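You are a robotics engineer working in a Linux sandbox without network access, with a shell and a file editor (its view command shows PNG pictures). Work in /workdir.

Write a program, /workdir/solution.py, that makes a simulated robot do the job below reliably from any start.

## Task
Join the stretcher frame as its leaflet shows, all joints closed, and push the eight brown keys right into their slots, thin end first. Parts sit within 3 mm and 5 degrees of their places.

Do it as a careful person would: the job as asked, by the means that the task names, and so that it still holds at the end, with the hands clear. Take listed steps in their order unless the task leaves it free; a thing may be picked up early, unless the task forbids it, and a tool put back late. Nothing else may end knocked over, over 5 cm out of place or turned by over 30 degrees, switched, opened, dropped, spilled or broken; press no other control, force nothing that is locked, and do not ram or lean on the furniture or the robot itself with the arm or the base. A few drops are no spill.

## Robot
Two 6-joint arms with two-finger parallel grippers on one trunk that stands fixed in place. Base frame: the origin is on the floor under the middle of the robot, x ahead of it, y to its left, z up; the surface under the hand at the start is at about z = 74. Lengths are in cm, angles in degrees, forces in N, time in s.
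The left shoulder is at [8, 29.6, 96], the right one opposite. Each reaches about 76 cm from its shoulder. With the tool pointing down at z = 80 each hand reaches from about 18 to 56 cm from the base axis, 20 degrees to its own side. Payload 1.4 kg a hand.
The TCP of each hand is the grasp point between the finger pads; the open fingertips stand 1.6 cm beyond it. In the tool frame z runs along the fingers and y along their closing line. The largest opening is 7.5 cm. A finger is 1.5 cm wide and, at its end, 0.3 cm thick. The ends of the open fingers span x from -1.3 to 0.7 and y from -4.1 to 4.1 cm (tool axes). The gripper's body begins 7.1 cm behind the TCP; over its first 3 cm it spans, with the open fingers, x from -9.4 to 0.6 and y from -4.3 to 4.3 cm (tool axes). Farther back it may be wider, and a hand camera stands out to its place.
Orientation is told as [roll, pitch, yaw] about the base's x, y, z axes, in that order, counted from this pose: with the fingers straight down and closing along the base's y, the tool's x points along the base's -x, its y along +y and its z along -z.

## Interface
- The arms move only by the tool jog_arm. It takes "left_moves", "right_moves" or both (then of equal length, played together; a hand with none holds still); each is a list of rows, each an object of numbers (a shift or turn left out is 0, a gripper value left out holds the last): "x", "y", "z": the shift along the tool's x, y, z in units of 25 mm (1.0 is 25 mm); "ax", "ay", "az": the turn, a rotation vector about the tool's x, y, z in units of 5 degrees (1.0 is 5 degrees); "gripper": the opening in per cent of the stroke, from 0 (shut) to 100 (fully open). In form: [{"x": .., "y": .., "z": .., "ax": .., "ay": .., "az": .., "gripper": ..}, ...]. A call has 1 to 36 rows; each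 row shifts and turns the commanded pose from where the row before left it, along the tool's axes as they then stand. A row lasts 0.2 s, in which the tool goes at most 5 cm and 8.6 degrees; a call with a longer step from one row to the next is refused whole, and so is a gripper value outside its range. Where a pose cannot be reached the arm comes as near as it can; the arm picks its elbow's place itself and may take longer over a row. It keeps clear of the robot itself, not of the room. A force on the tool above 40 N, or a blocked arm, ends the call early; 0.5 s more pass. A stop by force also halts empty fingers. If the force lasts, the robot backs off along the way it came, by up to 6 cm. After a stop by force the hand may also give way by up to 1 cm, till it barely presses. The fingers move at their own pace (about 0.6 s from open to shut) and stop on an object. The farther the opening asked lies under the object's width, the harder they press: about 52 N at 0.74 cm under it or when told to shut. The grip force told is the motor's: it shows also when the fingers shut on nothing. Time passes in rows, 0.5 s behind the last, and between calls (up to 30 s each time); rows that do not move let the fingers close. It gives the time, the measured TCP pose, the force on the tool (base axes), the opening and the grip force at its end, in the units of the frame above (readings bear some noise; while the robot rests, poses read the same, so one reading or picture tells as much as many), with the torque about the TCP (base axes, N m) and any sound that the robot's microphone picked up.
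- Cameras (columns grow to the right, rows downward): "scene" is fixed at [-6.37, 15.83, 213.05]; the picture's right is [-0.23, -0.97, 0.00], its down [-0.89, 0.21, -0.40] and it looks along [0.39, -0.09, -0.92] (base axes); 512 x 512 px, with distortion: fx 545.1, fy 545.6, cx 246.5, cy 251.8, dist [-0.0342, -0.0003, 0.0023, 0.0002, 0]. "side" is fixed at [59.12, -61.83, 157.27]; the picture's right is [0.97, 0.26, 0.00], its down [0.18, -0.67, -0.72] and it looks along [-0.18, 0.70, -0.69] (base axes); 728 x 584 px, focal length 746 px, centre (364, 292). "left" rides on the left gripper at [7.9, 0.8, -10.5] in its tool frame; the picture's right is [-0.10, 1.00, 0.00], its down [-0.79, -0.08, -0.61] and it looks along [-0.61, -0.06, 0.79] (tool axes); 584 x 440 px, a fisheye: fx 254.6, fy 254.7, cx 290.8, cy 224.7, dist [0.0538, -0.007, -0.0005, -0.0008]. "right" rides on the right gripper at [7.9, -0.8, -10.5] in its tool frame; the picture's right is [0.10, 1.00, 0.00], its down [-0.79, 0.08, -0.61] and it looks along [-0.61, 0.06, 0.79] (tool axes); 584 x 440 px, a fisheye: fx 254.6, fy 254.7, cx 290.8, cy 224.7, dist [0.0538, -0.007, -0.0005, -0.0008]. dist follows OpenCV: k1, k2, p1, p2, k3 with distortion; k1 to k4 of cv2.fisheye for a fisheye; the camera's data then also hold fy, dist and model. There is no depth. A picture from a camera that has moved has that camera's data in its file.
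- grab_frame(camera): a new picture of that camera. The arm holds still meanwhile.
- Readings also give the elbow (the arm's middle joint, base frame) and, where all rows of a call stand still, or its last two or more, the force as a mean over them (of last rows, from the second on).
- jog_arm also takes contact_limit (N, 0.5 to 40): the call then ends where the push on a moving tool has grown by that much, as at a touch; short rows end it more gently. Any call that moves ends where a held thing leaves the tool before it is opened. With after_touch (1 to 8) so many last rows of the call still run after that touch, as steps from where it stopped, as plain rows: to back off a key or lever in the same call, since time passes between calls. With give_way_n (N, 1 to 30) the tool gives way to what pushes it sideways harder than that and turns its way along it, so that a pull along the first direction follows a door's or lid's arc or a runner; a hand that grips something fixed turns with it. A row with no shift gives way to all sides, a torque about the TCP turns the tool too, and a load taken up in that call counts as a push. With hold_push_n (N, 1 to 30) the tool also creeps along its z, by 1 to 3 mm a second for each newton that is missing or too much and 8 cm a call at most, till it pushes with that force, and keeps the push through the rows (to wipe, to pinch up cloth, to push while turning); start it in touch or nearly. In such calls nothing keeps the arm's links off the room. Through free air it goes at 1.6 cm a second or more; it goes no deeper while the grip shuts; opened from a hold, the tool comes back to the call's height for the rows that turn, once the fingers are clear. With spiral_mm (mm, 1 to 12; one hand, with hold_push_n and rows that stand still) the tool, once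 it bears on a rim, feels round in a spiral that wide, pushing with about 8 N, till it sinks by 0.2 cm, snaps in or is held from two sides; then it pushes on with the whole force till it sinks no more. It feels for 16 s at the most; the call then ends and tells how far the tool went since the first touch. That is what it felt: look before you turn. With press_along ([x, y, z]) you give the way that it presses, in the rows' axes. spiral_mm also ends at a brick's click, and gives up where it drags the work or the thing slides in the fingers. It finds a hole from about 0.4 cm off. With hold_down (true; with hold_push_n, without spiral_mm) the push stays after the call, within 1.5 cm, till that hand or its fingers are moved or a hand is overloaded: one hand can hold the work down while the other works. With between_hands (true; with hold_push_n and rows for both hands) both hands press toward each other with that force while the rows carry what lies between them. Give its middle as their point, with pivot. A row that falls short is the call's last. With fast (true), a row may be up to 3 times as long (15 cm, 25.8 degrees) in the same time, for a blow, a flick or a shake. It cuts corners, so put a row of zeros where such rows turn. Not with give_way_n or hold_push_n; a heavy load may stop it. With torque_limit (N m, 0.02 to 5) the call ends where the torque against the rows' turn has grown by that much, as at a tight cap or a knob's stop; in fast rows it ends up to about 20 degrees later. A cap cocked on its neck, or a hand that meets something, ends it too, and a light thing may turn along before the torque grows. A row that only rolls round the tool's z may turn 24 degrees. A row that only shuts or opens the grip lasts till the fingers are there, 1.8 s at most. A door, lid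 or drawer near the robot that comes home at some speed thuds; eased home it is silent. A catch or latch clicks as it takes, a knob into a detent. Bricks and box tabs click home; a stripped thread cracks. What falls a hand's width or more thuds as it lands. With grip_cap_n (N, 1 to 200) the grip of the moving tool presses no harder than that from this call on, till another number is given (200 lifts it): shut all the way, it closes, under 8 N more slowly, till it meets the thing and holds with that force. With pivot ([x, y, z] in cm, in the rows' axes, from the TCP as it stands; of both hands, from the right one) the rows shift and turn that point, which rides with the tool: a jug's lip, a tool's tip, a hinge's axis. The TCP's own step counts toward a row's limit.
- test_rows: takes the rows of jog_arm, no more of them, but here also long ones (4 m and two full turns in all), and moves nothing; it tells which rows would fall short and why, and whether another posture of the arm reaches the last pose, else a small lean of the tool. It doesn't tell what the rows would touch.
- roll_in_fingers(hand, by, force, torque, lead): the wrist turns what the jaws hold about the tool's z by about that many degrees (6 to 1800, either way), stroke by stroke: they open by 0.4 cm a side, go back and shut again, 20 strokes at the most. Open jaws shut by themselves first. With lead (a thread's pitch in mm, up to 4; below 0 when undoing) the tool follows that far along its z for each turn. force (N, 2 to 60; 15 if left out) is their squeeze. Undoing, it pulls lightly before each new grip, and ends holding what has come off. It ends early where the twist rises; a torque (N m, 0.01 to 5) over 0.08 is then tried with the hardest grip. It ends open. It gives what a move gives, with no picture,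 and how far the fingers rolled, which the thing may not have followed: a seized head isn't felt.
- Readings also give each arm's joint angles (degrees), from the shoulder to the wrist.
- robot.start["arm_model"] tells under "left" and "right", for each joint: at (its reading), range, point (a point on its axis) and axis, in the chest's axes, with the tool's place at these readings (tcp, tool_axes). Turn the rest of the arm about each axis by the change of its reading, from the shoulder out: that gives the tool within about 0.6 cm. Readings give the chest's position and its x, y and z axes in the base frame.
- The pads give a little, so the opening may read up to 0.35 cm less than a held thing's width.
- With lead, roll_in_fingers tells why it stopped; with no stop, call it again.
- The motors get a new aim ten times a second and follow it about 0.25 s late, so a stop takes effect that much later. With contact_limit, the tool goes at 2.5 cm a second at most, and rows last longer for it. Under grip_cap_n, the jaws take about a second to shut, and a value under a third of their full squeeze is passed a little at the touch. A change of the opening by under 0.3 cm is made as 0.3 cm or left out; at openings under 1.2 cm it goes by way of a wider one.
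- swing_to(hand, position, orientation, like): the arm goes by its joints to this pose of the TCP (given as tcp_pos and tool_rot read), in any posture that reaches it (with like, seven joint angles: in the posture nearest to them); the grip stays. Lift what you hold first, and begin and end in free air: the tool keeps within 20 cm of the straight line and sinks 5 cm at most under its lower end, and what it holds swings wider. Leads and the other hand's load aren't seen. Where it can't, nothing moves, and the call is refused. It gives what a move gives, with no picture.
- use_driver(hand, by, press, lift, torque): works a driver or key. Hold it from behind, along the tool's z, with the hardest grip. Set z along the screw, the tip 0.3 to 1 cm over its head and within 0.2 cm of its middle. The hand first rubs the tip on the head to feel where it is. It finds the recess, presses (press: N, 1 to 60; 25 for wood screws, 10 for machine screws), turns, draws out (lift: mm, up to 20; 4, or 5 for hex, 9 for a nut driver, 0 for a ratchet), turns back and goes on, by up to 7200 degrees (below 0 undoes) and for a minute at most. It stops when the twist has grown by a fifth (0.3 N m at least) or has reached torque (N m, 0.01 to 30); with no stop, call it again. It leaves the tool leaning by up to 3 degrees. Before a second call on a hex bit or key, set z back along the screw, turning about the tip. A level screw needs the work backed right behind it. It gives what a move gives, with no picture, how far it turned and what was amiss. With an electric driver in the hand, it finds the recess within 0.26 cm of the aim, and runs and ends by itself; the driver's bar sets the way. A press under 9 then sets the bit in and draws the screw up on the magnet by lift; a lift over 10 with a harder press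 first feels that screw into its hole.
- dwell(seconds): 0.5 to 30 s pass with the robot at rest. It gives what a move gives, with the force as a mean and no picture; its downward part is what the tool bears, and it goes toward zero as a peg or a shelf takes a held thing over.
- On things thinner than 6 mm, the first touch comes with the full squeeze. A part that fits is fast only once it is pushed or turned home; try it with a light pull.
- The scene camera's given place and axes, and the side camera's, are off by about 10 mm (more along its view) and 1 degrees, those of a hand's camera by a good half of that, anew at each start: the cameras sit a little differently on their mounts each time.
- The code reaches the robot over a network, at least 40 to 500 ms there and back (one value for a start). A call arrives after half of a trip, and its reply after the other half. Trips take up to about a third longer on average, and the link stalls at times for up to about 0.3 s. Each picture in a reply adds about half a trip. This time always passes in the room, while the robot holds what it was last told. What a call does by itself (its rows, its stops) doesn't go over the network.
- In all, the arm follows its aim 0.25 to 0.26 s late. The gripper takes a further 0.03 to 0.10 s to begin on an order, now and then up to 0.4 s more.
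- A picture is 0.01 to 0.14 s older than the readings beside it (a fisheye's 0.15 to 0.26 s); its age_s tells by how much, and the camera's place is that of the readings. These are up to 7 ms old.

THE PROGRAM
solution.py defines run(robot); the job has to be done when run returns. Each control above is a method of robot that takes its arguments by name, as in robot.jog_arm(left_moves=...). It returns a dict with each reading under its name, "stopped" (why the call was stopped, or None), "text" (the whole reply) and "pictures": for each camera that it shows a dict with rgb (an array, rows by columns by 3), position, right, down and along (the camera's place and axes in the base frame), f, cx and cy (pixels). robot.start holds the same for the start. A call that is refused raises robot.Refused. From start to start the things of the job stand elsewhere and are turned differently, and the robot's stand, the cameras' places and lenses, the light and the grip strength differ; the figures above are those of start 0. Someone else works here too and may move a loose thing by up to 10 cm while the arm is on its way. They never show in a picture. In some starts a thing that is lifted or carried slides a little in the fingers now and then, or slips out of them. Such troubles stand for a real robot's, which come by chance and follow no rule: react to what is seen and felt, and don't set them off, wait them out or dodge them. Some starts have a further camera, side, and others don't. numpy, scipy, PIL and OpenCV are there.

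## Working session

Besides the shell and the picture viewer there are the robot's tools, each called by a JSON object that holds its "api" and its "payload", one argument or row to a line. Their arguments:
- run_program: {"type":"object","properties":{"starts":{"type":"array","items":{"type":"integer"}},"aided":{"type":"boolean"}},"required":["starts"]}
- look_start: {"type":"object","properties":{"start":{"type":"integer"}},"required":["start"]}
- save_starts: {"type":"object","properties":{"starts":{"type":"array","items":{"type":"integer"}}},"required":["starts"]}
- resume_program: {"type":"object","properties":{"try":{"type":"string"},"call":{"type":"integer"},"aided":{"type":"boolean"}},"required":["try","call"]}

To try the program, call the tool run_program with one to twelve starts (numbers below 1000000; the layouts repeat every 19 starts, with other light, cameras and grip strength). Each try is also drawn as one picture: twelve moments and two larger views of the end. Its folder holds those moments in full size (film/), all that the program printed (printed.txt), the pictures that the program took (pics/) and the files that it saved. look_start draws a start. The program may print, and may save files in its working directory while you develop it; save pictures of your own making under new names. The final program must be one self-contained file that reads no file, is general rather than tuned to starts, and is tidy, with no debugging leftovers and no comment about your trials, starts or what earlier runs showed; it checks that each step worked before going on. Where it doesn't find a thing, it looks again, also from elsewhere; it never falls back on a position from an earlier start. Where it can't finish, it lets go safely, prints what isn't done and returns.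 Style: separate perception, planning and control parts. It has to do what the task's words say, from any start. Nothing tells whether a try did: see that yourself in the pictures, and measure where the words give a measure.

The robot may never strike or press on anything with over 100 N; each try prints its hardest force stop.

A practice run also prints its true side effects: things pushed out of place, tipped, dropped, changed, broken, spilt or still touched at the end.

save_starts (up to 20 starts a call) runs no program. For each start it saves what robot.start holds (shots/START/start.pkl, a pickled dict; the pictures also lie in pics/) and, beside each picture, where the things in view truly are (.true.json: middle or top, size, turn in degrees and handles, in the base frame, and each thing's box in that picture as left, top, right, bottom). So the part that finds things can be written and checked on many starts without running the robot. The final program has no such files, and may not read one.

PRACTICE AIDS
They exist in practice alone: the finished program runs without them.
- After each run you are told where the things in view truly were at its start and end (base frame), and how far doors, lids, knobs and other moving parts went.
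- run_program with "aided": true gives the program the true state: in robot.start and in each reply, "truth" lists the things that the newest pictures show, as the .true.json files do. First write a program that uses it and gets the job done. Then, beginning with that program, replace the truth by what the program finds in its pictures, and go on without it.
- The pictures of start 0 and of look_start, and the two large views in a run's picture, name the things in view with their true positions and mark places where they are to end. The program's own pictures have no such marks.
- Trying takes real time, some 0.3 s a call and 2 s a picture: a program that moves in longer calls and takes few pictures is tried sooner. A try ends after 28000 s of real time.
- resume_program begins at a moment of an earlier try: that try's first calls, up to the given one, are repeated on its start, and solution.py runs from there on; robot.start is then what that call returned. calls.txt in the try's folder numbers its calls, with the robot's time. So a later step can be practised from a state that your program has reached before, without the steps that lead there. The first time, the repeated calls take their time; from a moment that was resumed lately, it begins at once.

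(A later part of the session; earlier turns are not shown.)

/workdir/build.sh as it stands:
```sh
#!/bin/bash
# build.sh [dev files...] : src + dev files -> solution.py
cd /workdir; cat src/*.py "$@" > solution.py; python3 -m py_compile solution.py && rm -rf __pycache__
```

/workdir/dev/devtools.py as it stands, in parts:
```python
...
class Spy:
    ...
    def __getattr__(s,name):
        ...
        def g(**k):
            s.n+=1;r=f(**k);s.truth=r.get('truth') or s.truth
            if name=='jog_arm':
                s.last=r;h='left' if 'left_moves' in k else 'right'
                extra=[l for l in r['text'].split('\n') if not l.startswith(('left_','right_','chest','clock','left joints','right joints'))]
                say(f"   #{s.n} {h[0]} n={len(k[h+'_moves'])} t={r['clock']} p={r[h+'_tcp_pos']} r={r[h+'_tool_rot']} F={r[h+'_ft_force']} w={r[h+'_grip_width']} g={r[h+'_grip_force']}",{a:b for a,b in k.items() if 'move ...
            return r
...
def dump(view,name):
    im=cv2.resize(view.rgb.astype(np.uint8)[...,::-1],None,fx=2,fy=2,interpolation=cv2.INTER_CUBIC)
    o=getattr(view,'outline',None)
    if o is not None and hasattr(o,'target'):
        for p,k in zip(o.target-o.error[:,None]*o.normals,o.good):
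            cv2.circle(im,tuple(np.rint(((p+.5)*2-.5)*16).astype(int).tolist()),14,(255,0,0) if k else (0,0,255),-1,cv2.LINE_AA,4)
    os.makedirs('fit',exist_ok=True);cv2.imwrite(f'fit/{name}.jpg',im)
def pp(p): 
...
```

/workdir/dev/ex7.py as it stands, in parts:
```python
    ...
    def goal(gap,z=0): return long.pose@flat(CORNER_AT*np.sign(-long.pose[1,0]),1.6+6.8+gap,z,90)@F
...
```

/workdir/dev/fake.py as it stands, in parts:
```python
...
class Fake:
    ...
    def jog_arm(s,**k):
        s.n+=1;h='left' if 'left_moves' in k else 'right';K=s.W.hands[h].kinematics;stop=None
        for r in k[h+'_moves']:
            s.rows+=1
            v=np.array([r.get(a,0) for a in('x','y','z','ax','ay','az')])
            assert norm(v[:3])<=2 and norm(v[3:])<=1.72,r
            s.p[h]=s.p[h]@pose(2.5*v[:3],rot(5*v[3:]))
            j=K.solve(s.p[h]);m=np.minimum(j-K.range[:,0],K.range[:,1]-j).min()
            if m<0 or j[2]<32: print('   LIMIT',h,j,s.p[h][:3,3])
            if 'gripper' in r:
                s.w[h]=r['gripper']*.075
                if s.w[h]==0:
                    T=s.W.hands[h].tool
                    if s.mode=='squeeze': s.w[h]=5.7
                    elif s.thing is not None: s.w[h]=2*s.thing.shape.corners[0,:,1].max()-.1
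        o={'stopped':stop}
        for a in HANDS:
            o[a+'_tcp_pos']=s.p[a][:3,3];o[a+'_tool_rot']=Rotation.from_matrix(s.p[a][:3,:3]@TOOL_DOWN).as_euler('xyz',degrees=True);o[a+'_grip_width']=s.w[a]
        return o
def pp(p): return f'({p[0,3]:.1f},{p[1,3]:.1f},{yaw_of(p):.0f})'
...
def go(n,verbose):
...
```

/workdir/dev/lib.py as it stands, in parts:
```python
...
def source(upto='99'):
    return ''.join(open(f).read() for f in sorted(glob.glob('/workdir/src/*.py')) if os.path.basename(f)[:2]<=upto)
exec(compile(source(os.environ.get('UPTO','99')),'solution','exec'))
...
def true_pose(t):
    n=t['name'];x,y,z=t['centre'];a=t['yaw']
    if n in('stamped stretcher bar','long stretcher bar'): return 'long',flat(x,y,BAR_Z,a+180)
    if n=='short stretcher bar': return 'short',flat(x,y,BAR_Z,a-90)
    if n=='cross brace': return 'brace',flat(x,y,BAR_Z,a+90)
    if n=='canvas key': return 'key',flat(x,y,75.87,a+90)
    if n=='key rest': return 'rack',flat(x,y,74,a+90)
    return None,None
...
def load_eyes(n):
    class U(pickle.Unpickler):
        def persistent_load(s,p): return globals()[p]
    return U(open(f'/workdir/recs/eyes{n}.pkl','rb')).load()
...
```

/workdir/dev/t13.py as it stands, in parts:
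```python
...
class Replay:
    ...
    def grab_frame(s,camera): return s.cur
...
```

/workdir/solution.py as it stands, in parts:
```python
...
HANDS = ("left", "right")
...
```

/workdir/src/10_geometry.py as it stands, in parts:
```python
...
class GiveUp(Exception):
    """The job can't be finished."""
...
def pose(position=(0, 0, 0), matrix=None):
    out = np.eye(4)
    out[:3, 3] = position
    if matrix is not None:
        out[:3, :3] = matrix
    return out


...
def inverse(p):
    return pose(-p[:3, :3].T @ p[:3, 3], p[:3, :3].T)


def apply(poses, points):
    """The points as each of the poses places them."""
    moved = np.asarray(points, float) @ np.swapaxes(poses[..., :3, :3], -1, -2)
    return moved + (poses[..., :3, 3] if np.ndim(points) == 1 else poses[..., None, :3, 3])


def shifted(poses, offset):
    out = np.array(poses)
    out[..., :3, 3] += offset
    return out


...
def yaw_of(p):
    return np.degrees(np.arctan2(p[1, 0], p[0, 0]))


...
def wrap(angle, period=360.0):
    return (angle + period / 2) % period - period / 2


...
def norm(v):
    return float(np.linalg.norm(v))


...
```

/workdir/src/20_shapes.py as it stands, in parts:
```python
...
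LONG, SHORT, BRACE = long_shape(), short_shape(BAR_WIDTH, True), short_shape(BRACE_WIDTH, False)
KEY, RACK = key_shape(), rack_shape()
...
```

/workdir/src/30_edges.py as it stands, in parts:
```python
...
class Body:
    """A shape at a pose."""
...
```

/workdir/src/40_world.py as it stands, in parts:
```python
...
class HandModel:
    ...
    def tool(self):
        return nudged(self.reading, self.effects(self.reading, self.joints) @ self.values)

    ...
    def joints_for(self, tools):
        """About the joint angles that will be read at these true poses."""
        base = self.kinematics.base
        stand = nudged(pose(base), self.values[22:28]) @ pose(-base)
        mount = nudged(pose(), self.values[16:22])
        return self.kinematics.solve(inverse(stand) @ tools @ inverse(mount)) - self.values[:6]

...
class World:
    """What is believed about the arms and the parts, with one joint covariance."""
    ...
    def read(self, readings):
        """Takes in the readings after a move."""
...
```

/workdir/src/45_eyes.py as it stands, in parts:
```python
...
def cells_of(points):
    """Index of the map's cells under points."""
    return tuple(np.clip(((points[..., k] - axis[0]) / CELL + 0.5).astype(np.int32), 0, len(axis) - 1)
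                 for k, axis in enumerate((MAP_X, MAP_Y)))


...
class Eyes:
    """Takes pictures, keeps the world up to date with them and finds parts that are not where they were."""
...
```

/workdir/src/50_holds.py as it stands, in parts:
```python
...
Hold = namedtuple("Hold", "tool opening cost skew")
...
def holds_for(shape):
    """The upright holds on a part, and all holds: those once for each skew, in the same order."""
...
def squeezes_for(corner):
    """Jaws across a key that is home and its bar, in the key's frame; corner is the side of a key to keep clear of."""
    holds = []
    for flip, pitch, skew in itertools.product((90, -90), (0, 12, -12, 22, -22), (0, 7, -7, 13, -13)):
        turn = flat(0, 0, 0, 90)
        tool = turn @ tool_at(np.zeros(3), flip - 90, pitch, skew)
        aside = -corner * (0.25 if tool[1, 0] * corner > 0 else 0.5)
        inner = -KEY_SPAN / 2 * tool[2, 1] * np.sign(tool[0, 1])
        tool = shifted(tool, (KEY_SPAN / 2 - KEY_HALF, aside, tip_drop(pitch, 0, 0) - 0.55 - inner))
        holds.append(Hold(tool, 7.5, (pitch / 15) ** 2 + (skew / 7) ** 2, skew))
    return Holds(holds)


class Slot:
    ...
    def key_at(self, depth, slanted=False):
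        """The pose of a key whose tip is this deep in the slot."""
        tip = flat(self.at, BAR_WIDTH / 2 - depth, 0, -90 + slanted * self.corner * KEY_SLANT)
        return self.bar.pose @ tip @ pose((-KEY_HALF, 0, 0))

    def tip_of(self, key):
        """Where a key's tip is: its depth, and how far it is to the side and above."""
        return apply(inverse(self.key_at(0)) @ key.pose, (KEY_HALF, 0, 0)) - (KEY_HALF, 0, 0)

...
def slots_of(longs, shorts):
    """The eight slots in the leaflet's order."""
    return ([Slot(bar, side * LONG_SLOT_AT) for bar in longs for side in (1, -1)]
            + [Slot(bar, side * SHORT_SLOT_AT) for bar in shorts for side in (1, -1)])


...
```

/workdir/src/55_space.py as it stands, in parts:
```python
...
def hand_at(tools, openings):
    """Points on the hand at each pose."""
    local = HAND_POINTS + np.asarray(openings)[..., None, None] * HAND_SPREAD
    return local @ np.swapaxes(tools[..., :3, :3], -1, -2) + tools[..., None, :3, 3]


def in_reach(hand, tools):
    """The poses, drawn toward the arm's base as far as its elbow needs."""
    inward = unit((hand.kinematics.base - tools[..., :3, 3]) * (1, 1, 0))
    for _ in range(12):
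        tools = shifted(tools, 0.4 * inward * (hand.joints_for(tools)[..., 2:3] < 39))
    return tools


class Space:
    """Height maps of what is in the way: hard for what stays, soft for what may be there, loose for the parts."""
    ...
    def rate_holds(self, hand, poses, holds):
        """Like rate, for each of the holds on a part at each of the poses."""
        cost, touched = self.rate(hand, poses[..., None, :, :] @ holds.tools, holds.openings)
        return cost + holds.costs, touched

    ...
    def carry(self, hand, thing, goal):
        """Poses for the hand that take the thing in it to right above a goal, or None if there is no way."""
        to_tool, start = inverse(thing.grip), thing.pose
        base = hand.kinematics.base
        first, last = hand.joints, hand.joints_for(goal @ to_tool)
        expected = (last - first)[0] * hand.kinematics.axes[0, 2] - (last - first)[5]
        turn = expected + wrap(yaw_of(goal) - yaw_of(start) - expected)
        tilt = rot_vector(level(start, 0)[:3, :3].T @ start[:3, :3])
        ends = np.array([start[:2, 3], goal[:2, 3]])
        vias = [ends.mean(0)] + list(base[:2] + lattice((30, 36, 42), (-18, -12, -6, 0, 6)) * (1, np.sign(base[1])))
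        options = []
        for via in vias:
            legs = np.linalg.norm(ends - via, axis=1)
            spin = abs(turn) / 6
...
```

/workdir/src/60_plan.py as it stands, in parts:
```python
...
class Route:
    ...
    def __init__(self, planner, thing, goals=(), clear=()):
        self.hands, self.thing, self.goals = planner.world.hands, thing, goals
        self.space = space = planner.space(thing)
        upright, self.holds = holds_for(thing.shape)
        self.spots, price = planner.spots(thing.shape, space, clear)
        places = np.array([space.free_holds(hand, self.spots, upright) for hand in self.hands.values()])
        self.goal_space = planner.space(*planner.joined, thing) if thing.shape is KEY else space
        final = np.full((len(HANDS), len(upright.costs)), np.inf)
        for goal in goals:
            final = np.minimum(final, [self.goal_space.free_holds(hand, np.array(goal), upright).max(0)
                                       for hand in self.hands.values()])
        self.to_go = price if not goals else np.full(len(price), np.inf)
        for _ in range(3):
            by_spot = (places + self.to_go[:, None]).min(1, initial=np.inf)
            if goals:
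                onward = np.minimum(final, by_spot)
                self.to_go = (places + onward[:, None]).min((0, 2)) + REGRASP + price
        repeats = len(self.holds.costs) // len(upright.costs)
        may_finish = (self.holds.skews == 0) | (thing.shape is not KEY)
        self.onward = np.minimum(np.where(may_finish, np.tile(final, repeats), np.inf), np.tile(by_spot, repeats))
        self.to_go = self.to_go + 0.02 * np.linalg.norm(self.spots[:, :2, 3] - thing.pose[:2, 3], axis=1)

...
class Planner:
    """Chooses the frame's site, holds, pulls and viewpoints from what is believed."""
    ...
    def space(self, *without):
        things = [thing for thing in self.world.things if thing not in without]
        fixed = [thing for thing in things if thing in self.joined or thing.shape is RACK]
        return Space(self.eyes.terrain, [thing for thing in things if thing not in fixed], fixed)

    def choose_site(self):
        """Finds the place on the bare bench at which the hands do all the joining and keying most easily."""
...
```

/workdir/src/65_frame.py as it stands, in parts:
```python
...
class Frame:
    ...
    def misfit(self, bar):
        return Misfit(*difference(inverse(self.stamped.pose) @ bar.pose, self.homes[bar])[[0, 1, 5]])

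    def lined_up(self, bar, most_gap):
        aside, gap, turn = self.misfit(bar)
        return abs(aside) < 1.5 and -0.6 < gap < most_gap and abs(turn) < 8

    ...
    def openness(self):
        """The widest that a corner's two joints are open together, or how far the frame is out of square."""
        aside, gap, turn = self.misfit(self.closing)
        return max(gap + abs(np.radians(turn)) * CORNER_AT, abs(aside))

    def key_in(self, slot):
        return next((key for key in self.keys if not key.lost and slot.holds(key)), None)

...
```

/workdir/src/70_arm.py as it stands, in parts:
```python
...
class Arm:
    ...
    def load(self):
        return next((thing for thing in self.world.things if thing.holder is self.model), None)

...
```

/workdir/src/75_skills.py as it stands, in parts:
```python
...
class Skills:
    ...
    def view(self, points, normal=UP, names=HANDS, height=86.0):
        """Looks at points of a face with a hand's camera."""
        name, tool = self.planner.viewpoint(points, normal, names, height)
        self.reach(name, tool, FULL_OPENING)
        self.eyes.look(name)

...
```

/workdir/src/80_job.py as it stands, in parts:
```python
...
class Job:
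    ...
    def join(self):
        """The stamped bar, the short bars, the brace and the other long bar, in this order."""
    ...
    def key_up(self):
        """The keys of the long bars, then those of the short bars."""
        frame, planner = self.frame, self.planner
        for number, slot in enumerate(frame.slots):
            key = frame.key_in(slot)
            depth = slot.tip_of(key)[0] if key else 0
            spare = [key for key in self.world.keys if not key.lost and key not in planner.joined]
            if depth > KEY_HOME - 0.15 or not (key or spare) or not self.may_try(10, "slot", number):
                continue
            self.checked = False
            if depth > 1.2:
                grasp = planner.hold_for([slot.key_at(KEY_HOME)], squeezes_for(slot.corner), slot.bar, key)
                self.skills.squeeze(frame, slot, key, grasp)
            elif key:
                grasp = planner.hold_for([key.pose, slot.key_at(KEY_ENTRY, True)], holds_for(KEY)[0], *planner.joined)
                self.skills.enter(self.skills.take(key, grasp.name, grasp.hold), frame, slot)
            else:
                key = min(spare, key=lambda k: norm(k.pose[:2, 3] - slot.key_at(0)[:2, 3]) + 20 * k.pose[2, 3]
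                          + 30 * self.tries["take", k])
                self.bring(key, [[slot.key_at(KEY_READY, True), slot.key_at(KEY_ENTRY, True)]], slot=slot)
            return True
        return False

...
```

```bash
cd /workdir/dev && cat > t21.py <<'EOF'
from lib import *
E=load_eyes(19);P=Planner(E);P.choose_site();W=E.world
S=Body(LONG,P.site);L=Body(LONG,P.site@CLOSING_HOME);sh=[Body(SHORT,P.site@h) for h in SHORT_HOMES];B=Body(BRACE,P.site@BRACE_HOMES[0])
slots=slots_of([S,L],sh);keys=[Body(KEY,s.key_at(KEY_HOME)) for s in slots]
for i,s in enumerate(slots):
    others=[b for b in [S,L,B]+sh+keys[:i] if b is not s.bar]
    sp=Space(E.terrain,fixed=others);H=squeezes_for(s.corner)
    c=sp.rate_holds(W.hands['left'],s.key_at(KEY_HOME),H)[0];c0=Space(E.terrain).rate_holds(W.hands['left'],s.key_at(KEY_HOME),H)[0]
    print(i,s.corner,c.reshape(2,-1).min(1),c0.reshape(2,-1).min(1))
    if i>=4:
        for k in (0,25):
            pts=hand_at(s.key_at(KEY_HOME)@H.tools[k],7.5);bad=pts[:,2]<sp.hard[cells_of(pts)];print('   ',k,apply(inverse(s.key_at(KEY_HOME)),pts[bad]))
EOF
python3 t21.py
```

```text
0 0 [0. 0.] [0. 0.]
1 0 [0.05 0.  ] [0.05 0.  ]
2 0 [0.   0.84] [0.   0.84]
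3 0 [0. 0.] [0. 0.]
4 1.0 [inf  0.] [inf  0.]
    0 [[-3.74  0.71  0.15]]
    25 []
5 -1.0 [ inf 0.64] [inf  0.]
    0 []
    25 [[-3.74 -0.71  0.15]]
6 1.0 [0.64  inf] [ 0. inf]
    0 [[-3.74  0.71  0.15]]
    25 []
7 -1.0 [ 0. inf] [ 0. inf]
    0 []
    25 [[-3.74 -0.71  0.15]]
```

```bash
cd /workdir && python3 - <<'EOF'
def sub(p,a,b):
    p='/workdir/src/'+p;s=open(p).read();assert a in s,a;open(p,'w').write(s.replace(a,b))
sub('50_holds.py','''        aside = -corner * (0.25 if tool[1, 0] * corner > 0 else 0.5)
''','''        if tool[1, 0] * corner < 0 and tool[1, 2] * corner < -0.01:
            continue
        aside = -corner * (0.25 if tool[1, 0] * corner > 0 else 0.5)
''')
sub('50_holds.py',"holds.append(Hold(tool, 7.5, (pitch / 15) ** 2 + (skew / 7) ** 2, skew))","holds.append(Hold(tool, 7.5, (pitch / 15) ** 2 + (skew / 7) ** 2 + abs(aside), skew))")
sub('60_plan.py',"planner.space(*planner.joined, thing) if","planner.space(*planner.world.keys) if")
sub('80_job.py',"squeezes_for(slot.corner), slot.bar, key)","squeezes_for(slot.corner), slot.bar, *frame.keys)")
sub('80_job.py',"holds_for(KEY)[0], *planner.joined)","holds_for(KEY)[0], *frame.keys)")
EOF
cd dev && (OMP_NUM_THREADS=1 timeout 560 python3 fake.py 0 1 2 3 4 5 6 7 8 9 > /tmp/a.txt 2>&1 & OMP_NUM_THREADS=1 timeout 560 python3 fake.py 10 11 12 13 14 15 16 17 18 > /tmp/b.txt 2>&1; wait); cat /tmp/a.txt /tmp/b.txt | cut -c1-200 | uniq
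```

```text
0 site (50.2,26.0,90) calls 398 looks 224 rows 3300 23s takes 28 pulls 0 skews ['-15', '8', '8']
   LIMIT right [-6.18 47.3  43.5  89.12 89.41 65.13] [ 50.37 -30.61  95.57]
   LIMIT right [-2.94 49.66 39.83 90.4  89.38 73.11] [ 51.51 -27.93  95.32]
Not done: 1 of the keys are not right in.
1 site (56.2,34.0,90) calls 465 looks 271 rows 3432 22s takes 36 pulls 1 skews ['21', '8', '8', '8']
Not done: 2 of the keys are not right in.
2 site (51.0,4.0,90) calls 488 looks 299 rows 3134 25s takes 40 pulls 0 skews ['-21', '8']
3 site (45.0,16.0,90) calls 337 looks 190 rows 2864 21s takes 22 pulls 0 skews ['8']
Not done: 2 of the keys are not right in.
4 site (51.8,22.0,90) calls 509 looks 313 rows 3291 25s takes 42 pulls 0 skews ['-15', '8', '8']
Not done: 4 of the keys are not right in.
5 site (50.2,14.0,90) calls 664 looks 418 rows 3800 29s takes 60 pulls 1 skews ['8', '8', '-8', '8', '8']
Not done: the frame is not joined, and the keys are not in.
6 site (52.5,26.0,90) calls 1441 looks 618 rows 9638 121s takes 153 pulls 0 skews ['21', '8', '8', '8', '8', '8', '8', '8', '8', '8', '8', '8', '8', '8', '8', '8', '8', '8', '8', '8', '8', '8', '8', '
Not done: the frame is not joined, and the keys are not in.
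7 site (51.0,28.0,90) calls 1386 looks 618 rows 4905 97s takes 153 pulls 0 skews ['21']
Not done: 1 of the keys are not right in.
8 site (54.8,4.0,90) calls 436 looks 253 rows 3083 19s takes 33 pulls 0 skews ['-15', '-15', '8', '8']
Not done: the frame is not joined, and the keys are not in.
9 site (50.2,26.0,90) calls 1386 looks 618 rows 4905 80s takes 153 pulls 0 skews ['21']
Not done: 2 of the keys are not right in.
10 site (51.0,24.0,90) calls 515 looks 313 rows 3299 27s takes 42 pulls 0 skews ['-21', '-8']
Not done: the frame is not joined, and the keys are not in.
11 site (57.0,30.0,90) calls 1391 looks 624 rows 4993 136s takes 153 pulls 0 skews ['-8', '-21']
   LIMIT right [  5.22  48.02  41.53  89.24  86.27 -56.58] [ 50.23 -28.56  95.55]
   LIMIT right [  8.9   48.41  40.79  89.44  85.99 -57.01] [ 50.21 -25.64  95.55]
   LIMIT right [  7.87  46.86  44.92  89.36  90.79 -63.09] [ 49.64 -28.17  95.34]
Not done: 1 of the keys are not right in.
12 site (46.5,18.0,90) calls 436 looks 258 rows 3129 25s takes 33 pulls 0 skews ['8']
Not done: 1 of the keys are not right in.
13 site (54.8,4.0,90) calls 412 looks 245 rows 2969 19s takes 32 pulls 1 skews ['21', '-15', '8', '8']
Not done: 4 of the keys are not right in.
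14 site (50.2,24.0,90) calls 662 looks 422 rows 3633 31s takes 60 pulls 0 skews ['-15']
   LIMIT right [-3.01 44.7  46.89 88.01 96.5  59.75] [ 49.24 -30.36  95.71]
   LIMIT right [ 0.36 47.25 42.26 90.14 96.84 67.43] [ 50.3  -27.65  95.71]
   LIMIT right [ 3.6  48.48 41.6  89.63 97.17 74.79] [ 51.04 -25.01  95.02]
Not done: 2 of the keys are not right in.
15 site (55.5,32.0,90) calls 514 looks 315 rows 3352 24s takes 43 pulls 1 skews ['8', '-21', '21', '8']
Not done: 2 of the keys are not right in.
16 site (55.5,-4.0,90) calls 493 looks 301 rows 3317 23s takes 41 pulls 1 skews ['8', '-8', '8']
Not done: 4 of the keys are not right in.
17 site (52.5,26.0,90) calls 640 looks 410 rows 3453 25s takes 58 pulls 0 skews ['-21']
Not done: 1 of the keys are not right in.
18 site (57.0,-4.0,90) calls 421 looks 248 rows 3064 17s takes 32 pulls 0 skews ['-15', '-15', '8']
```

```bash
cd /workdir/dev && (timeout 60 python3 fake.py 14 2>&1 | head -60 | paste -sd' ' | tr -s ' '; echo; timeout 25 python3 fake.py 7 2>&1 | head -24 | paste -sd' ' | tr -s ' '; echo;  timeout 25 python3 fake.py 6 2>&1 | head -24 | paste -sd' ' | tr -s ' '; echo; timeout 25 python3 fake.py 11 2>&1 | head -24 | paste -sd' ' | tr -s ' ')
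```

```text
 l:L1(30.6,9.9,-88) at0 p0 sk0 >(27.8,24.0,-90) l:b3(47.8,19.2,-10) at0 p0 sk0 >(36.2,-6.7,-0) l:s4(44.8,30.1,32) at0 p0 sk0 >(39.0,33.2,-0) l:S2(62.1,10.2,88) at0 p-12 sk-15 >(50.2,24.0,90) l:s4(39.1,33.2,-0) at0 p0 sk0 >(39.0,36.3,-60) l:s4(39.1,36.3,-60) at-0 p0 sk0 >(39.0,14.8,180) l:s4(39.1,14.8,180) at-0 p0 sk0 >(39.0,42.4,-180) slide l:s4(39.0,42.4,-180) at-0 p0 sk0 l:s5(47.0,-0.1,-27) at0 p12 sk0 >(39.0,5.6,0) slide l:s5(39.0,5.6,0) at0 p0 sk0 l:b3(36.3,-6.7,0) at0 p0 sk0 >(39.0,24.0,0) slide l:b3(39.0,24.0,0) at0 p0 sk0 slide l:L1(27.9,24.0,-90) at3 p0 sk0 r:k6(55.1,-17.0,-83) at-2 p0 sk0 >(41.8,-3.6,60) l:k6(41.9,-3.6,60) at-2 p0 sk0 >(41.8,-3.6,30) l:k6(41.8,-3.6,30) at-2 p0 sk0 >in l:sq r:k12(49.9,-17.6,-83) at-2 p0 sk0 >(39.0,-6.7,30) l:k12(39.1,-6.6,30) at-2 p0 sk0 >in l:sq r:k11(39.6,-18.8,-83) at-2 p0 sk0 >(36.2,-9.7,30) l:k11(36.2,-9.7,30) at-2 p0 sk0 >(36.2,-9.7,30) l:k11(36.3,-9.8,30) at-2 p0 sk0 >(36.2,-9.7,30) l:k11(36.3,-9.8,30) at-2 p0 sk0 >(36.2,-9.7,30) l:k11(36.3,-9.8,30) at-2 p0 sk0 >(36.2,-9.7,30) l:k11(36.3,-9.8,30) at-2 p0 sk0 >(36.2,-9.7,30) l:k11(36.3,-9.8,30) at-2 p0 sk0 >(36.2,-9.7,30) l:k11(36.3,-9.8,30) at-2 p0 sk0 >(36.2,-9.7,30) l:k11(36.3,-9.8,30) at-2 p0 sk0 >(36.2,-9.7,30) l:k11(36.3,-9.8,30) at-2 p0 sk0 >(36.2,-9.7,30) l:k11(36.3,-9.8,30) at-2 p0 sk0 >in

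 l:L2(31.4,14.8,-87) at0 p0 sk0 >(28.6,28.0,-90) l:s3(52.6,12.5,-115) at0 p0 sk0 >(42.6,0.4,-150) l:b4(60.0,41.0,-19) at-1 p24 sk0 >(62.2,37.2,-0) l:S1(64.5,-0.3,-81) at-5 p24 sk21 >(37.0,21.9,-90) l:S1(37.0,21.9,-90) at0 p0 sk0 >(37.0,21.9,-90) l:S1(37.0,21.9,-90) at0 p0 sk0 >(37.0,21.9,-90) l:S1(37.0,21.9,-90) at0 p0 sk0 >(37.0,21.9,-90) l:S1(37.0,21.9,-90) at0 p0 sk0 >(37.0,21.9,-90) l:S1(37.0,21.9,-90) at0 p0 sk0 >(37.0,21.9,-90) l:S1(37.0,21.9,-90) at0 p0 sk0 >(37.0,21.9,-90) l:S1(37.0,21.9,-90) at0 p0 sk0 >(37.0,21.9,-90) l:S1(37.0,21.9,-90) at0 p0 sk0 >(37.0,21.9,-90)

 l:s4(38.9,44.5,-14) at0 p0 sk0 >(46.9,50.5,-0) l:L1(35.1,18.3,-91) at0 p0 sk0 >(30.1,26.0,-90) l:b3(46.6,10.8,37) at0 p0 sk0 >(41.3,1.5,-0) l:s5(54.5,30.0,-118) at-0 p0 sk0 >(41.3,35.2,180) l:S2(68.2,24.2,-83) at-0 p12 sk21 >(58.1,19.9,-90) l:S2(58.1,19.9,-90) at-0 p0 sk8 >(58.1,26.0,-90) l:S2(58.1,26.0,-90) at0 p0 sk8 >(55.3,22.9,-90) l:S2(55.3,22.9,-90) at-0 p0 sk0 >(58.1,26.0,-90) l:S2(58.1,26.0,-90) at0 p0 sk8 >(55.3,22.9,-90) l:S2(55.3,22.9,-90) at-0 p0 sk0 >(58.1,26.0,-90) l:S2(58.1,26.0,-90) at0 p0 sk8 >(55.3,22.9,-90) l:S2(55.3,22.9,-90) at-0 p0 sk0 >(58.1,26.0,-90)

 l:s3(50.0,15.6,44) at0 p0 sk0 >(45.8,20.8,-0) l:b4(59.2,42.1,109) at0 p0 sk-8 >(45.8,-0.7,60) l:S1(64.7,10.2,101) at-0 p-24 sk-21 >(57.0,30.0,90) l:s3(45.9,20.8,-0) at0 p0 sk0 >(45.8,11.6,-0) slide l:s3(45.8,11.6,-0) at-1 p0 sk0 l:s5(37.8,39.4,75) at-2 p0 sk0 >(43.0,42.3,120) l:s5(43.0,42.3,120) at-0 p0 sk0 >(45.9,48.4,180) slide l:s5(45.9,48.4,180) at1 p0 sk0 l:b4(45.8,-0.7,60) at0 p0 sk0 >(45.8,-0.7,60) l:b4(45.8,-0.7,60) at0 p0 sk0 >(45.8,-0.7,60) l:b4(45.8,-0.7,60) at0 p0 sk0 >(45.8,-0.7,60) l:b4(45.8,-0.7,60) at0 p0 sk0 >(45.8,-0.7,60)
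```

```bash
cd /workdir/dev && cat > t22.py <<'EOF'
import fake
from fake import *
oc=Space.carry
def carry(s,hand,thing,goal):
    r=oc(s,hand,thing,goal)
    if r is None:
        tt=inverse(thing.grip);first,last=hand.joints,hand.joints_for(goal@tt)
        e=(last-first)[0]*hand.kinematics.axes[0,2]-(last-first)[5]
        print('    NOCARRY',pp(thing.pose),pp(goal),first,last,'exp',round(e),'true',round(wrap(yaw_of(goal)-yaw_of(thing.pose))))
    return r
Space.carry=carry
go(int(sys.argv[1])+19,True)
EOF
for n in 14 7 6 11; do timeout 20 python3 t22.py $n 2>&1 | grep NOCARRY | head -5; echo; done; python3 - <<'EOF'
from lib import *
E=load_eyes(19)
for h in HANDS:
    K=E.world.hands[h].kinematics;print(K.axes,K.range.T,K.at,K.tool,sep='\n')
EOF
```

```text
    NOCARRY (47.8,19.2,-10) (55.9,20.9,90) [14.12 56.6  69.27 52.14 89.53  5.12] [ 5.32 64.28 56.65 57.16 89.53 96.02] exp -82 true 100
    NOCARRY (47.8,19.2,-10) (55.9,17.9,90) [14.12 56.6  69.27 52.14 89.53  5.12] [ 8.81 65.34 54.52 58.21 89.53 99.51] exp -89 true 100
    NOCARRY (47.8,19.2,-10) (55.9,14.8,90) [14.12 56.6  69.27 52.14 89.53  5.12] [ 12.24  67.07  51.04  59.94  89.54 102.94] exp -96 true 100
    NOCARRY (47.8,19.2,-10) (36.2,-9.7,-150) [14.12 56.6  69.27 52.14 89.53  5.12] [ 58.32  61.69  61.43  54.88  89.89 -90.98] exp 52 true -140
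    NOCARRY (44.7,30.1,32) (55.9,39.3,-90) [-3.38 46.37 89.13 42.55 89.51 29.09] [ -5.58  64.41  56.5   57.31  89.85 -94.87] exp 126 true -122

    NOCARRY (52.6,12.5,-115) (42.6,3.5,-0) [ 24.84  66.04  51.21  65.36  88.72 -90.81] [32.   65.07 56.31 62.27 88.73 31.74] exp -130 true 115
    NOCARRY (52.6,12.5,-115) (39.8,3.5,-0) [ 24.84  66.04  51.21  65.36  88.72 -90.81] [33.79 58.66 68.97 56.   88.72 33.54] exp -133 true 115
    NOCARRY (52.6,12.5,-115) (39.8,0.4,-0) [ 24.84  66.04  51.21  65.36  88.72 -90.81] [36.74 63.35 59.67 60.6  88.72 36.48] exp -139 true 115
    NOCARRY (52.6,12.5,-115) (37.0,0.4,-0) [ 24.84  66.04  51.21  65.36  88.72 -90.81] [38.78 57.6  71.   55.01 88.71 38.53] exp -143 true 115
    NOCARRY (52.6,12.5,-115) (37.0,-2.7,-0) [ 24.84  66.04  51.21  65.36  88.72 -90.81] [41.56 62.69 60.92 59.99 88.71 41.3 ] exp -149 true 115

    NOCARRY (68.3,24.2,-83) (52.5,26.0,90) [-0.98 71.3  44.86 41.77 80.8  93.53] [ 15.11  59.54  67.46  57.81 102.57 -77.11] exp 155 true 173
    NOCARRY (58.1,19.9,-90) (52.5,26.0,90) [ 7.26 58.59 65.53 48.09 91.58 94.65] [ 10.73  55.57  73.87  51.74  91.03 -81.83] exp 173 true -180
    NOCARRY (58.1,26.0,-90) (52.5,26.0,90) [ 10.14  59.81  63.03  49.88  92.49 -82.58] [ 0.   53.62 77.81 49.38 90.52 87.45] exp -160 true -180
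    NOCARRY (58.1,26.0,-90) (58.1,26.0,90) [ 10.14  59.81  63.03  49.88  92.49 -82.58] [ 0.   68.96 47.56 64.29 90.52 87.44] exp -160 true -180
    NOCARRY (58.1,26.0,-90) (58.1,22.9,90) [ 10.14  59.81  63.03  49.88  92.49 -82.58] [ 3.43 69.28 46.87 64.62 90.53 90.87] exp -167 true -180

    NOCARRY (37.8,39.3,75) (45.9,48.4,180) [  -7.34   26.7   125.88   29.28   89.09 -111.12] [-22.32  63.99  58.9   59.83  88.73 -20.87] exp -75 true 105
    NOCARRY (37.8,39.3,75) (45.8,39.2,180) [  -7.34   26.7   125.88   29.28   89.09 -111.12] [-11.82  56.92  72.76  53.    88.6  -10.33] exp -96 true 105
    NOCARRY (37.8,39.3,75) (45.8,42.3,180) [  -7.34   26.7   125.88   29.28   89.09 -111.12] [-15.45  58.61  69.47  54.62  88.64 -13.96] exp -89 true 105
    NOCARRY (37.8,39.3,75) (45.8,20.8,180) [  -7.34   26.7   125.88   29.28   89.09 -111.12] [10.87 56.64 73.05 52.84 88.34 12.36] exp -142 true 105
    NOCARRY (37.8,39.3,75) (45.8,17.7,180) [  -7.34   26.7   125.88   29.28   89.09 -111.12] [14.51 58.23 69.87 54.39 88.31 15.99] exp -149 true 105

[[ 0.    0.   -1.  ]
 [ 0.14  0.99  0.  ]
 [ 0.14  0.99  0.  ]
 [ 0.14  0.99  0.  ]
 [ 0.99 -0.14  0.  ]
 [-0.   -0.    1.  ]]
[[-148.  -88.    2.  -88.    2. -118.]
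 [ 173.  118.  175.   88.  178.  118.]]
[  8.14   2.69 104.53  72.68  90.26   7.91]
[[-1.    0.    0.   29.77]
 [ 0.    1.    0.   26.07]
 [-0.    0.   -1.   96.8 ]
 [ 0.    0.    0.    1.  ]]
[[ 0.    0.    1.  ]
 [ 0.35  0.94  0.  ]
 [ 0.35  0.94  0.  ]
 [ 0.35  0.94  0.  ]
 [-0.94  0.35  0.  ]
 [-0.   -0.01 -1.  ]]
[[-148.  -88.    2.  -88.    2. -118.]
 [ 173.  118.  175.   88.  178.  118.]]
[-20.59   5.7  101.74  72.68  90.5  -20.3 ]
[[ -1.     0.    -0.01  29.41]
 [  0.     1.    -0.01 -40.57]
 [  0.    -0.01  -1.    96.63]
 [  0.     0.     0.     1.  ]]
```

```bash
cd /workdir && cat > dev/sub.py <<'EOF'
def sub(p,a,b,n=1):
    import glob
    p=glob.glob('/workdir/src/'+p+'*')[0];s=open(p).read();assert s.count(a)>=1,('MISSING',a);assert n!=1 or s.count(a)==1,('MANY',a);open(p,'w').write(s.replace(a,b))
def between(p,a,b,new):
    import glob
    p=glob.glob('/workdir/src/'+p+'*')[0];s=open(p).read();i=s.index(a);j=s.index(b,i) if b else len(s);open(p,'w').write(s[:i]+new+s[j:])
EOF
cd dev && python3 - <<'EOF'
from sub import *
sub('55',"expected = (last - first)[0] * hand.kinematics.axes[0, 2] - (last - first)[5]","expected = (last - first)[[0, 5]] @ hand.kinematics.axes[[0, 5], 2]")
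sub('55','''    """The poses, drawn toward the arm's base as far as its elbow needs."""''','''    """The poses, drawn toward the arm's base as far as its elbow and wrist need."""''')
sub('55','''    for _ in range(12):
        tools = shifted(tools, 0.4 * inward * (hand.joints_for(tools)[..., 2:3] < 39))''','''    for _ in range(20):
        joints = hand.joints_for(tools)
        tools = shifted(tools, 0.4 * inward * ((joints[..., 2:3] < 39) | (joints[..., 3:4] > hand.kinematics.range[3, 1] - 2)))''')
EOF
cat > all.sh <<'EOF'
cd /workdir/dev; (OMP_NUM_THREADS=1 timeout 560 python3 fake.py 0 1 2 3 4 5 6 7 8 9 > /tmp/a.txt 2>&1 & OMP_NUM_THREADS=1 timeout 560 python3 fake.py 10 11 12 13 14 15 16 17 18 > /tmp/b.txt 2>&1; wait); cat /tmp/a.txt /tmp/b.txt | cut -c1-170 | uniq
EOF
bash all.sh
```

```text
0 site (50.2,26.0,90) calls 398 looks 224 rows 3300 19s takes 28 pulls 0 skews ['-15', '8', '8']
1 site (56.2,34.0,90) calls 402 looks 224 rows 3353 18s takes 28 pulls 1 skews ['21', '8', '8', '8']
2 site (51.0,4.0,90) calls 335 looks 191 rows 2743 16s takes 22 pulls 0 skews ['-21', '8']
3 site (45.0,16.0,90) calls 337 looks 190 rows 2864 19s takes 22 pulls 0 skews ['8']
4 site (51.8,22.0,90) calls 379 looks 216 rows 3200 18s takes 26 pulls 0 skews ['-15', '8', '8']
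5 site (50.2,14.0,90) calls 392 looks 216 rows 3381 18s takes 28 pulls 1 skews ['8', '8', '-8', '8', '8']
6 site (52.5,26.0,90) calls 398 looks 225 rows 3268 19s takes 28 pulls 0 skews ['21', '-8']
7 site (51.0,28.0,90) calls 406 looks 228 rows 3327 21s takes 29 pulls 0 skews ['21']
8 site (54.8,4.0,90) calls 348 looks 195 rows 2864 16s takes 23 pulls 0 skews ['-15', '-15', '8', '8']
9 site (50.2,26.0,90) calls 397 looks 224 rows 3286 20s takes 28 pulls 0 skews ['21', '8', '-16']
10 site (51.0,24.0,90) calls 397 looks 220 rows 3216 19s takes 27 pulls 0 skews ['-21', '-8']
11 site (57.0,30.0,90) calls 391 looks 222 rows 3218 17s takes 27 pulls 0 skews ['-8', '-21', '16', '8']
12 site (46.5,18.0,90) calls 380 looks 211 rows 3261 21s takes 26 pulls 0 skews ['8', '8']
13 site (54.8,4.0,90) calls 335 looks 190 rows 2787 15s takes 23 pulls 1 skews ['21', '-15', '8', '8']
14 site (50.2,24.0,90) calls 389 looks 220 rows 3311 19s takes 27 pulls 0 skews ['-15']
15 site (55.5,32.0,90) calls 393 looks 222 rows 3329 18s takes 28 pulls 1 skews ['8', '-21', '21', '8']
16 site (55.5,-4.0,90) calls 359 looks 201 rows 3077 18s takes 25 pulls 1 skews ['8', '-8', '8', '8']
17 site (52.5,26.0,90) calls 391 looks 220 rows 3230 19s takes 28 pulls 0 skews ['-21', '-16']
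18 site (57.0,-4.0,90) calls 353 looks 197 rows 2955 16s takes 24 pulls 0 skews ['-15', '-15', '8']
```

```bash
cd /workdir && cat > dev/harness.py <<'EOF'
# ---------------- development harness (not part of the final program) ----------------
import pickle,time,json,io,os,sys,traceback
np.set_printoptions(precision=2,suppress=True,linewidth=200)
LOG=open('log.txt','w',buffering=1)
def say(*a): print(*a,file=LOG)
def pp(p):
    e=Rotation.from_matrix(p[:3,:3]).as_euler('xyz',degrees=True);return f'[{p[0,3]:.2f} {p[1,3]:.2f} {p[2,3]:.2f}|{e[0]:.1f} {e[1]:.1f} {e[2]:.1f}]'
class Spy:
    def __init__(s,robot): s.robot=robot;s.n=0;s.start=robot.start;s.Refused=robot.Refused;s.last=robot.start;s.truth=None
    def __getattr__(s,name):
        f=getattr(s.robot,name)
        def g(**k):
            s.n+=1;r=f(**k);s.truth=r.get('truth') or s.truth
            if name=='jog_arm':
                s.last=r;h='left' if 'left_moves' in k else 'right'
                extra=[l for l in r['text'].split('\n') if l and not l.startswith(('left_','right_','chest','clock','left joints','right joints','stops so far','truth'))]
                say(f"      #{s.n} {h[0]} n={len(k[h+'_moves'])} t={r['clock']} p={r[h+'_tcp_pos']} r={r[h+'_tool_rot']} F={r[h+'_ft_force']} w={r[h+'_grip_width']} g={r[h+'_grip_force']}",'EVENT '+str(extra) if extra else '')
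            return r
        return g
SHAPES=dict(LONG=LONG,SHORT=SHORT,BRACE=BRACE,KEY=KEY,RACK=RACK)
class _P(pickle.Pickler):
    def persistent_id(s,o):
        if isinstance(o,Spy): return ('robot',)
        if isinstance(o,Shape):
            for k,v in SHAPES.items():
                if v is o: return ('g',k)
        if isinstance(o,type) and globals().get(o.__name__) is o and o.__module__==World.__module__: return ('g',o.__name__)
class _U(pickle.Unpickler):
    def persistent_load(s,p): return s.robot if p[0]=='robot' else globals()[p[1]]
JOB=None;SPY=None
def nm(t):
    W=JOB.world
    return {LONG:'S' if t is max(W.longs,key=lambda b:b.stamp) else 'L',SHORT:'s',BRACE:'b',KEY:'k',RACK:'r'}[t.shape]+str(W.all.index(t))
def show(a):
    if isinstance(a,Thing): return nm(a)+(pp(a.pose) if a.pose is not None else '')
    if isinstance(a,Arm): return a.name
    if isinstance(a,Hold): z=a.tool[:3,2];return f'hold(at{a.tool[0,3]+1.6*z[0]:.1f} flip{int(a.tool[0,0]>0)} p{np.degrees(np.arcsin(z[0])):.0f} sk{a.skew})'
    if isinstance(a,(Grasp,Pull)): return a.name+' '+show(a.hold)+f' c{a.cost:.1f}'
    if isinstance(a,Slot): return f'slot({nm(a.bar)},{a.at})'
    if isinstance(a,np.ndarray): return pp(a) if a.shape==(4,4) else str(a.mean(0)) if a.ndim==2 else str(a)
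    if isinstance(a,(str,float,int)): return str(a)
    return ''
def truth_of(t):
    names={LONG:'stretcher bar',SHORT:'short',BRACE:'brace',KEY:'canvas key',RACK:'key rest'}
    c=[x for x in SPY.truth or [] if names[t.shape] in x['name'] and (t.shape is not LONG or 'short' not in x['name'])]
    if not c: return ''
    x=min(c,key=lambda x:norm(x['centre']-t.pose[:3,3]));return f" T{x['centre']} {x['yaw']}"
def dump(view,name):
    im=cv2.resize(view.rgb.astype(np.uint8)[...,::-1],None,fx=2,fy=2,interpolation=cv2.INTER_CUBIC)
    o=getattr(view,'outline',None)
    if o is not None and hasattr(o,'target'):
        for p,k in zip(o.target-o.error[:,None]*o.normals,o.good):
            cv2.circle(im,tuple(np.rint(((p+.5)*2-.5)*16).astype(int).tolist()),14,(255,0,0) if k else (0,0,255),-1,cv2.LINE_AA,4)
    os.makedirs('fit',exist_ok=True);cv2.imwrite(f'fit/{name}.jpg',im,[1,80])
def trace_calls(cls,names,indent):
    for name in names:
        def make(name,f):
            def g(self,*a,**k):
                say(indent+name,*filter(None,map(show,a)));return f(self,*a,**k)
            return g
        setattr(cls,name,make(name,getattr(cls,name)))
trace_calls(Skills,'survey view take lay pull slide enter advance aim squeeze put_down'.split(),'  ')
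trace_calls(Job,['bring'],' ')
_look=Eyes.look
def look(self,camera):
    t=time.process_time();v=_look(self,camera);W=self.world;dump(v,f'{SPY.n:03d}_{camera}')
    out=f'    look {SPY.n} {camera} {time.process_time()-t:.1f}s '+' '.join(f'{nm(t)}:{t.matched}/{t.shown}'+('' if t in v.seen else '!') for t in W.things if t.shown>5 and (t.shape is not KEY or t.holder or t.share<.6))
    out+=''.join(' LOST '+nm(t) for t in W.all if t.lost)
    F=JOB.frame
    for t in W.things:
        if t.holder:
            out+=f'\n      held {nm(t)} {pp(t.pose)} grip {pp(t.grip)}{truth_of(t)}'
            if F and t in F.homes and F.lined_up(t,7): out+=f' misfit {np.array(F.misfit(t))}'
            if F and t.shape is KEY:
                s=min(F.slots,key=lambda s:norm(s.tip_of(t)))
                if norm(s.tip_of(t))<4: out+=f' tip {s.tip_of(t)} open {F.openness():.2f}'
    say(out);return v
Eyes.look=look
_note=Job.note
def note(self,e):
    say('SETBACK',SPY.n,e,[f.name for f in traceback.extract_tb(e.__traceback__)][1:]);_note(self,e)
Job.note=note
def status():
    F=JOB.frame
    if not F: return ' '.join(f'{nm(t)}({t.pose[0,3]:.1f},{t.pose[1,3]:.1f},{yaw_of(t.pose):.0f})f{t.facing:.1f}' for t in JOB.world.longs+JOB.world.pieces if not t.lost)
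    return ' '.join(f'{nm(b)}{np.array(F.misfit(b))}' for b in F.homes if F.lined_up(b,7))+' keys '+' '.join(f'{s.tip_of(F.key_in(s))[0]:.2f}' for s in F.slots if F.key_in(s))
_find=Job.find_parts
def find_parts(self):
    say(f'STEP {SPY.n} t={SPY.last["clock"]}',status());os.makedirs('ck',exist_ok=True)
    with open(f'ck/{SPY.n:04d}.pkl','wb') as f: _P(f).dump((SPY.n,self))
    if globals().get('STOP_AT') and SPY.n>STOP_AT: raise GiveUp('dev stop')
    return _find(self)
Job.find_parts=find_parts
def run(robot):
    global JOB,SPY
    SPY=Spy(robot);t=time.time()
    try:
        if globals().get('RESUME'):
            u=_U(open(RESUME,'rb'));u.robot=SPY;SPY.n,JOB=u.load()
        else: JOB=Job(SPY)
        JOB.run();say('END',SPY.n,status(),f'{time.time()-t:.0f}s cpu {time.process_time():.0f}')
        robot.grab_frame(camera='scene')
    except Exception:
        say('CRASH',traceback.format_exc());print('CRASH')
EOF
./build.sh dev/harness.py && echo ok
```

```text
ok
```

{"api": "run_program", "payload": {
  "starts": [3,14],
  "aided": true
}}

```text
start 3: the program ran to its end; ended at 1524 s after 1213 calls; force stops 2, the hardest at 48 N; side effects: none; picture: runs/022_start3/film.png
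truly, at the start (base frame, cm): stamped stretcher bar middle [54.6, 14.2, 75.7], turned -89.0 degrees; long stretcher bar middle [25.6, 5.6, 75.7], turned 88.0 degrees; short stretcher bar middle [39.2, 13.3, 75.7], turned 83.0 degrees; short stretcher bar middle [34.6, 39.1, 75.7], turned -111.0 degrees; cross brace middle [55.2, 39.6, 75.7], turned -93.0 degrees; canvas key middle [36.1, -10.6, 75.9], turned 177.0 degrees; canvas key middle [35.7, -18.6, 75.9], turned 177.0 degrees; canvas key middle [41.3, -10.9, 75.9], turned 177.0 degrees; canvas key middle [40.9, -18.9, 75.9], turned 177.0 degrees; canvas key middle [46.5, -11.2, 75.9], turned 177.0 degrees; canvas key middle [46.1, -19.2, 75.9], turned 177.0 degrees; canvas key middle [51.7, -11.5, 75.9], turned 177.0 degrees; canvas key middle [51.3, -19.5, 75.9], turned 177.0 degrees; paint box middle [43.8, -47.0, 75.3], turned -90.0 degrees; green small tube middle [44.4, -40.4, 75.4], turned -90.0 degrees; yellow small tube middle [44.4, -53.6, 75.4], turned 90.0 degrees
truly, at the end (base frame, cm): stamped stretcher bar middle [65.4, 37.0, 75.7], turned -64.0 degrees; long stretcher bar middle [45.7, 17.1, 75.6], turned 90.0 degrees; short stretcher bar middle [30.5, 13.2, 75.7], turned 91.0 degrees; short stretcher bar middle [34.6, 35.6, 75.7], turned -90.0 degrees; cross brace middle [51.3, 14.0, 75.7], turned 0.0 degrees; canvas key middle [36.1, -10.6, 75.9], turned 177.0 degrees; canvas key middle [35.7, -18.6, 75.9], turned 177.0 degrees; canvas key middle [41.3, -10.9, 75.9], turned 177.0 degrees; canvas key middle [40.9, -18.9, 75.9], turned 177.0 degrees; canvas key middle [46.5, -11.2, 75.9], turned 177.0 degrees; canvas key middle [46.1, -19.2, 75.9], turned 177.0 degrees; canvas key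 middle [51.7, -11.5, 75.9], turned 177.0 degrees; canvas key middle [51.3, -19.5, 75.9], turned 177.0 degrees; dipper cup middle [29.0, 56.5, 75.7], turned 90.0 degrees; dipper cup middle [37.0, 56.5, 75.7], turned 90.0 degrees; head rail middle [29.0, 68.5, 74.6], turned -90.0 degrees
Stopped: a joint does not close
Not done: the frame is not joined, and the keys are not in.

start 14: the program ran to its end; ended at 863 s after 643 calls; force stops 0; side effects: none; picture: runs/022_start14/film.png
truly, at the start (base frame, cm): stamped stretcher bar middle [62.6, 10.1, 75.7], turned -92.0 degrees; long stretcher bar middle [31.0, 9.9, 75.7], turned 92.0 degrees; short stretcher bar middle [47.4, -0.1, 75.7], turned 63.0 degrees; short stretcher bar middle [45.4, 30.0, 75.7], turned 121.0 degrees; cross brace middle [48.4, 19.1, 75.7], turned -100.0 degrees; canvas key middle [39.8, -18.7, 75.9], turned -174.0 degrees; canvas key middle [40.7, -26.7, 75.9], turned -174.0 degrees; canvas key middle [45.0, -18.2, 75.9], turned -174.0 degrees; canvas key middle [45.9, -26.1, 75.9], turned -174.0 degrees; canvas key middle [50.2, -17.6, 75.9], turned -174.0 degrees; canvas key middle [51.1, -25.5, 75.9], turned -174.0 degrees; canvas key middle [55.3, -17.0, 75.9], turned -174.0 degrees; canvas key middle [56.2, -24.9, 75.9], turned -174.0 degrees; key rest middle [48.1, -22.3, 74.8], turned -84.0 degrees; green small tube middle [49.4, -45.4, 75.4], turned -90.0 degrees; black small tube middle [54.6, -45.4, 75.4], turned -90.0 degrees
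truly, at the end (base frame, cm): stamped stretcher bar middle [51.9, 23.2, 75.7], turned -93.0 degrees; long stretcher bar middle [28.1, 17.1, 75.7], turned 90.0 degrees; short stretcher bar middle [47.4, -0.1, 75.7], turned 63.0 degrees; short stretcher bar middle [41.4, 41.8, 75.7], turned -91.0 degrees; cross brace middle [56.1, 17.2, 75.7], turned 0.0 degrees; canvas key middle [39.8, -18.7, 75.9], turned -174.0 degrees; canvas key middle [40.7, -26.7, 75.9], turned -174.0 degrees; canvas key middle [45.0, -18.2, 75.9], turned -174.0 degrees; canvas key middle [45.9, -26.1, 75.9], turned -174.0 degrees; canvas key middle [50.2, -17.6, 75.9], turned -174.0 degrees; canvas key middle [51.1, -25.5, 75.9], turned -174.0 degrees; canvas key middle [55.3, -17.0, 75.9], turned -174.0 degrees; canvas key middle [56.2, -24.9, 75.9], turned -174.0 degrees; dipper cup middle [34.0, 51.5, 75.7], turned 90.0 degrees; head rail middle [34.0, 63.5, 74.6], turned -90.0 degrees; dipper cup middle [42.0, 51.5, 75.7], turned 90.0 degrees
Stopped: a joint does not close
Not done: the frame is not joined, and the keys are not in.
```

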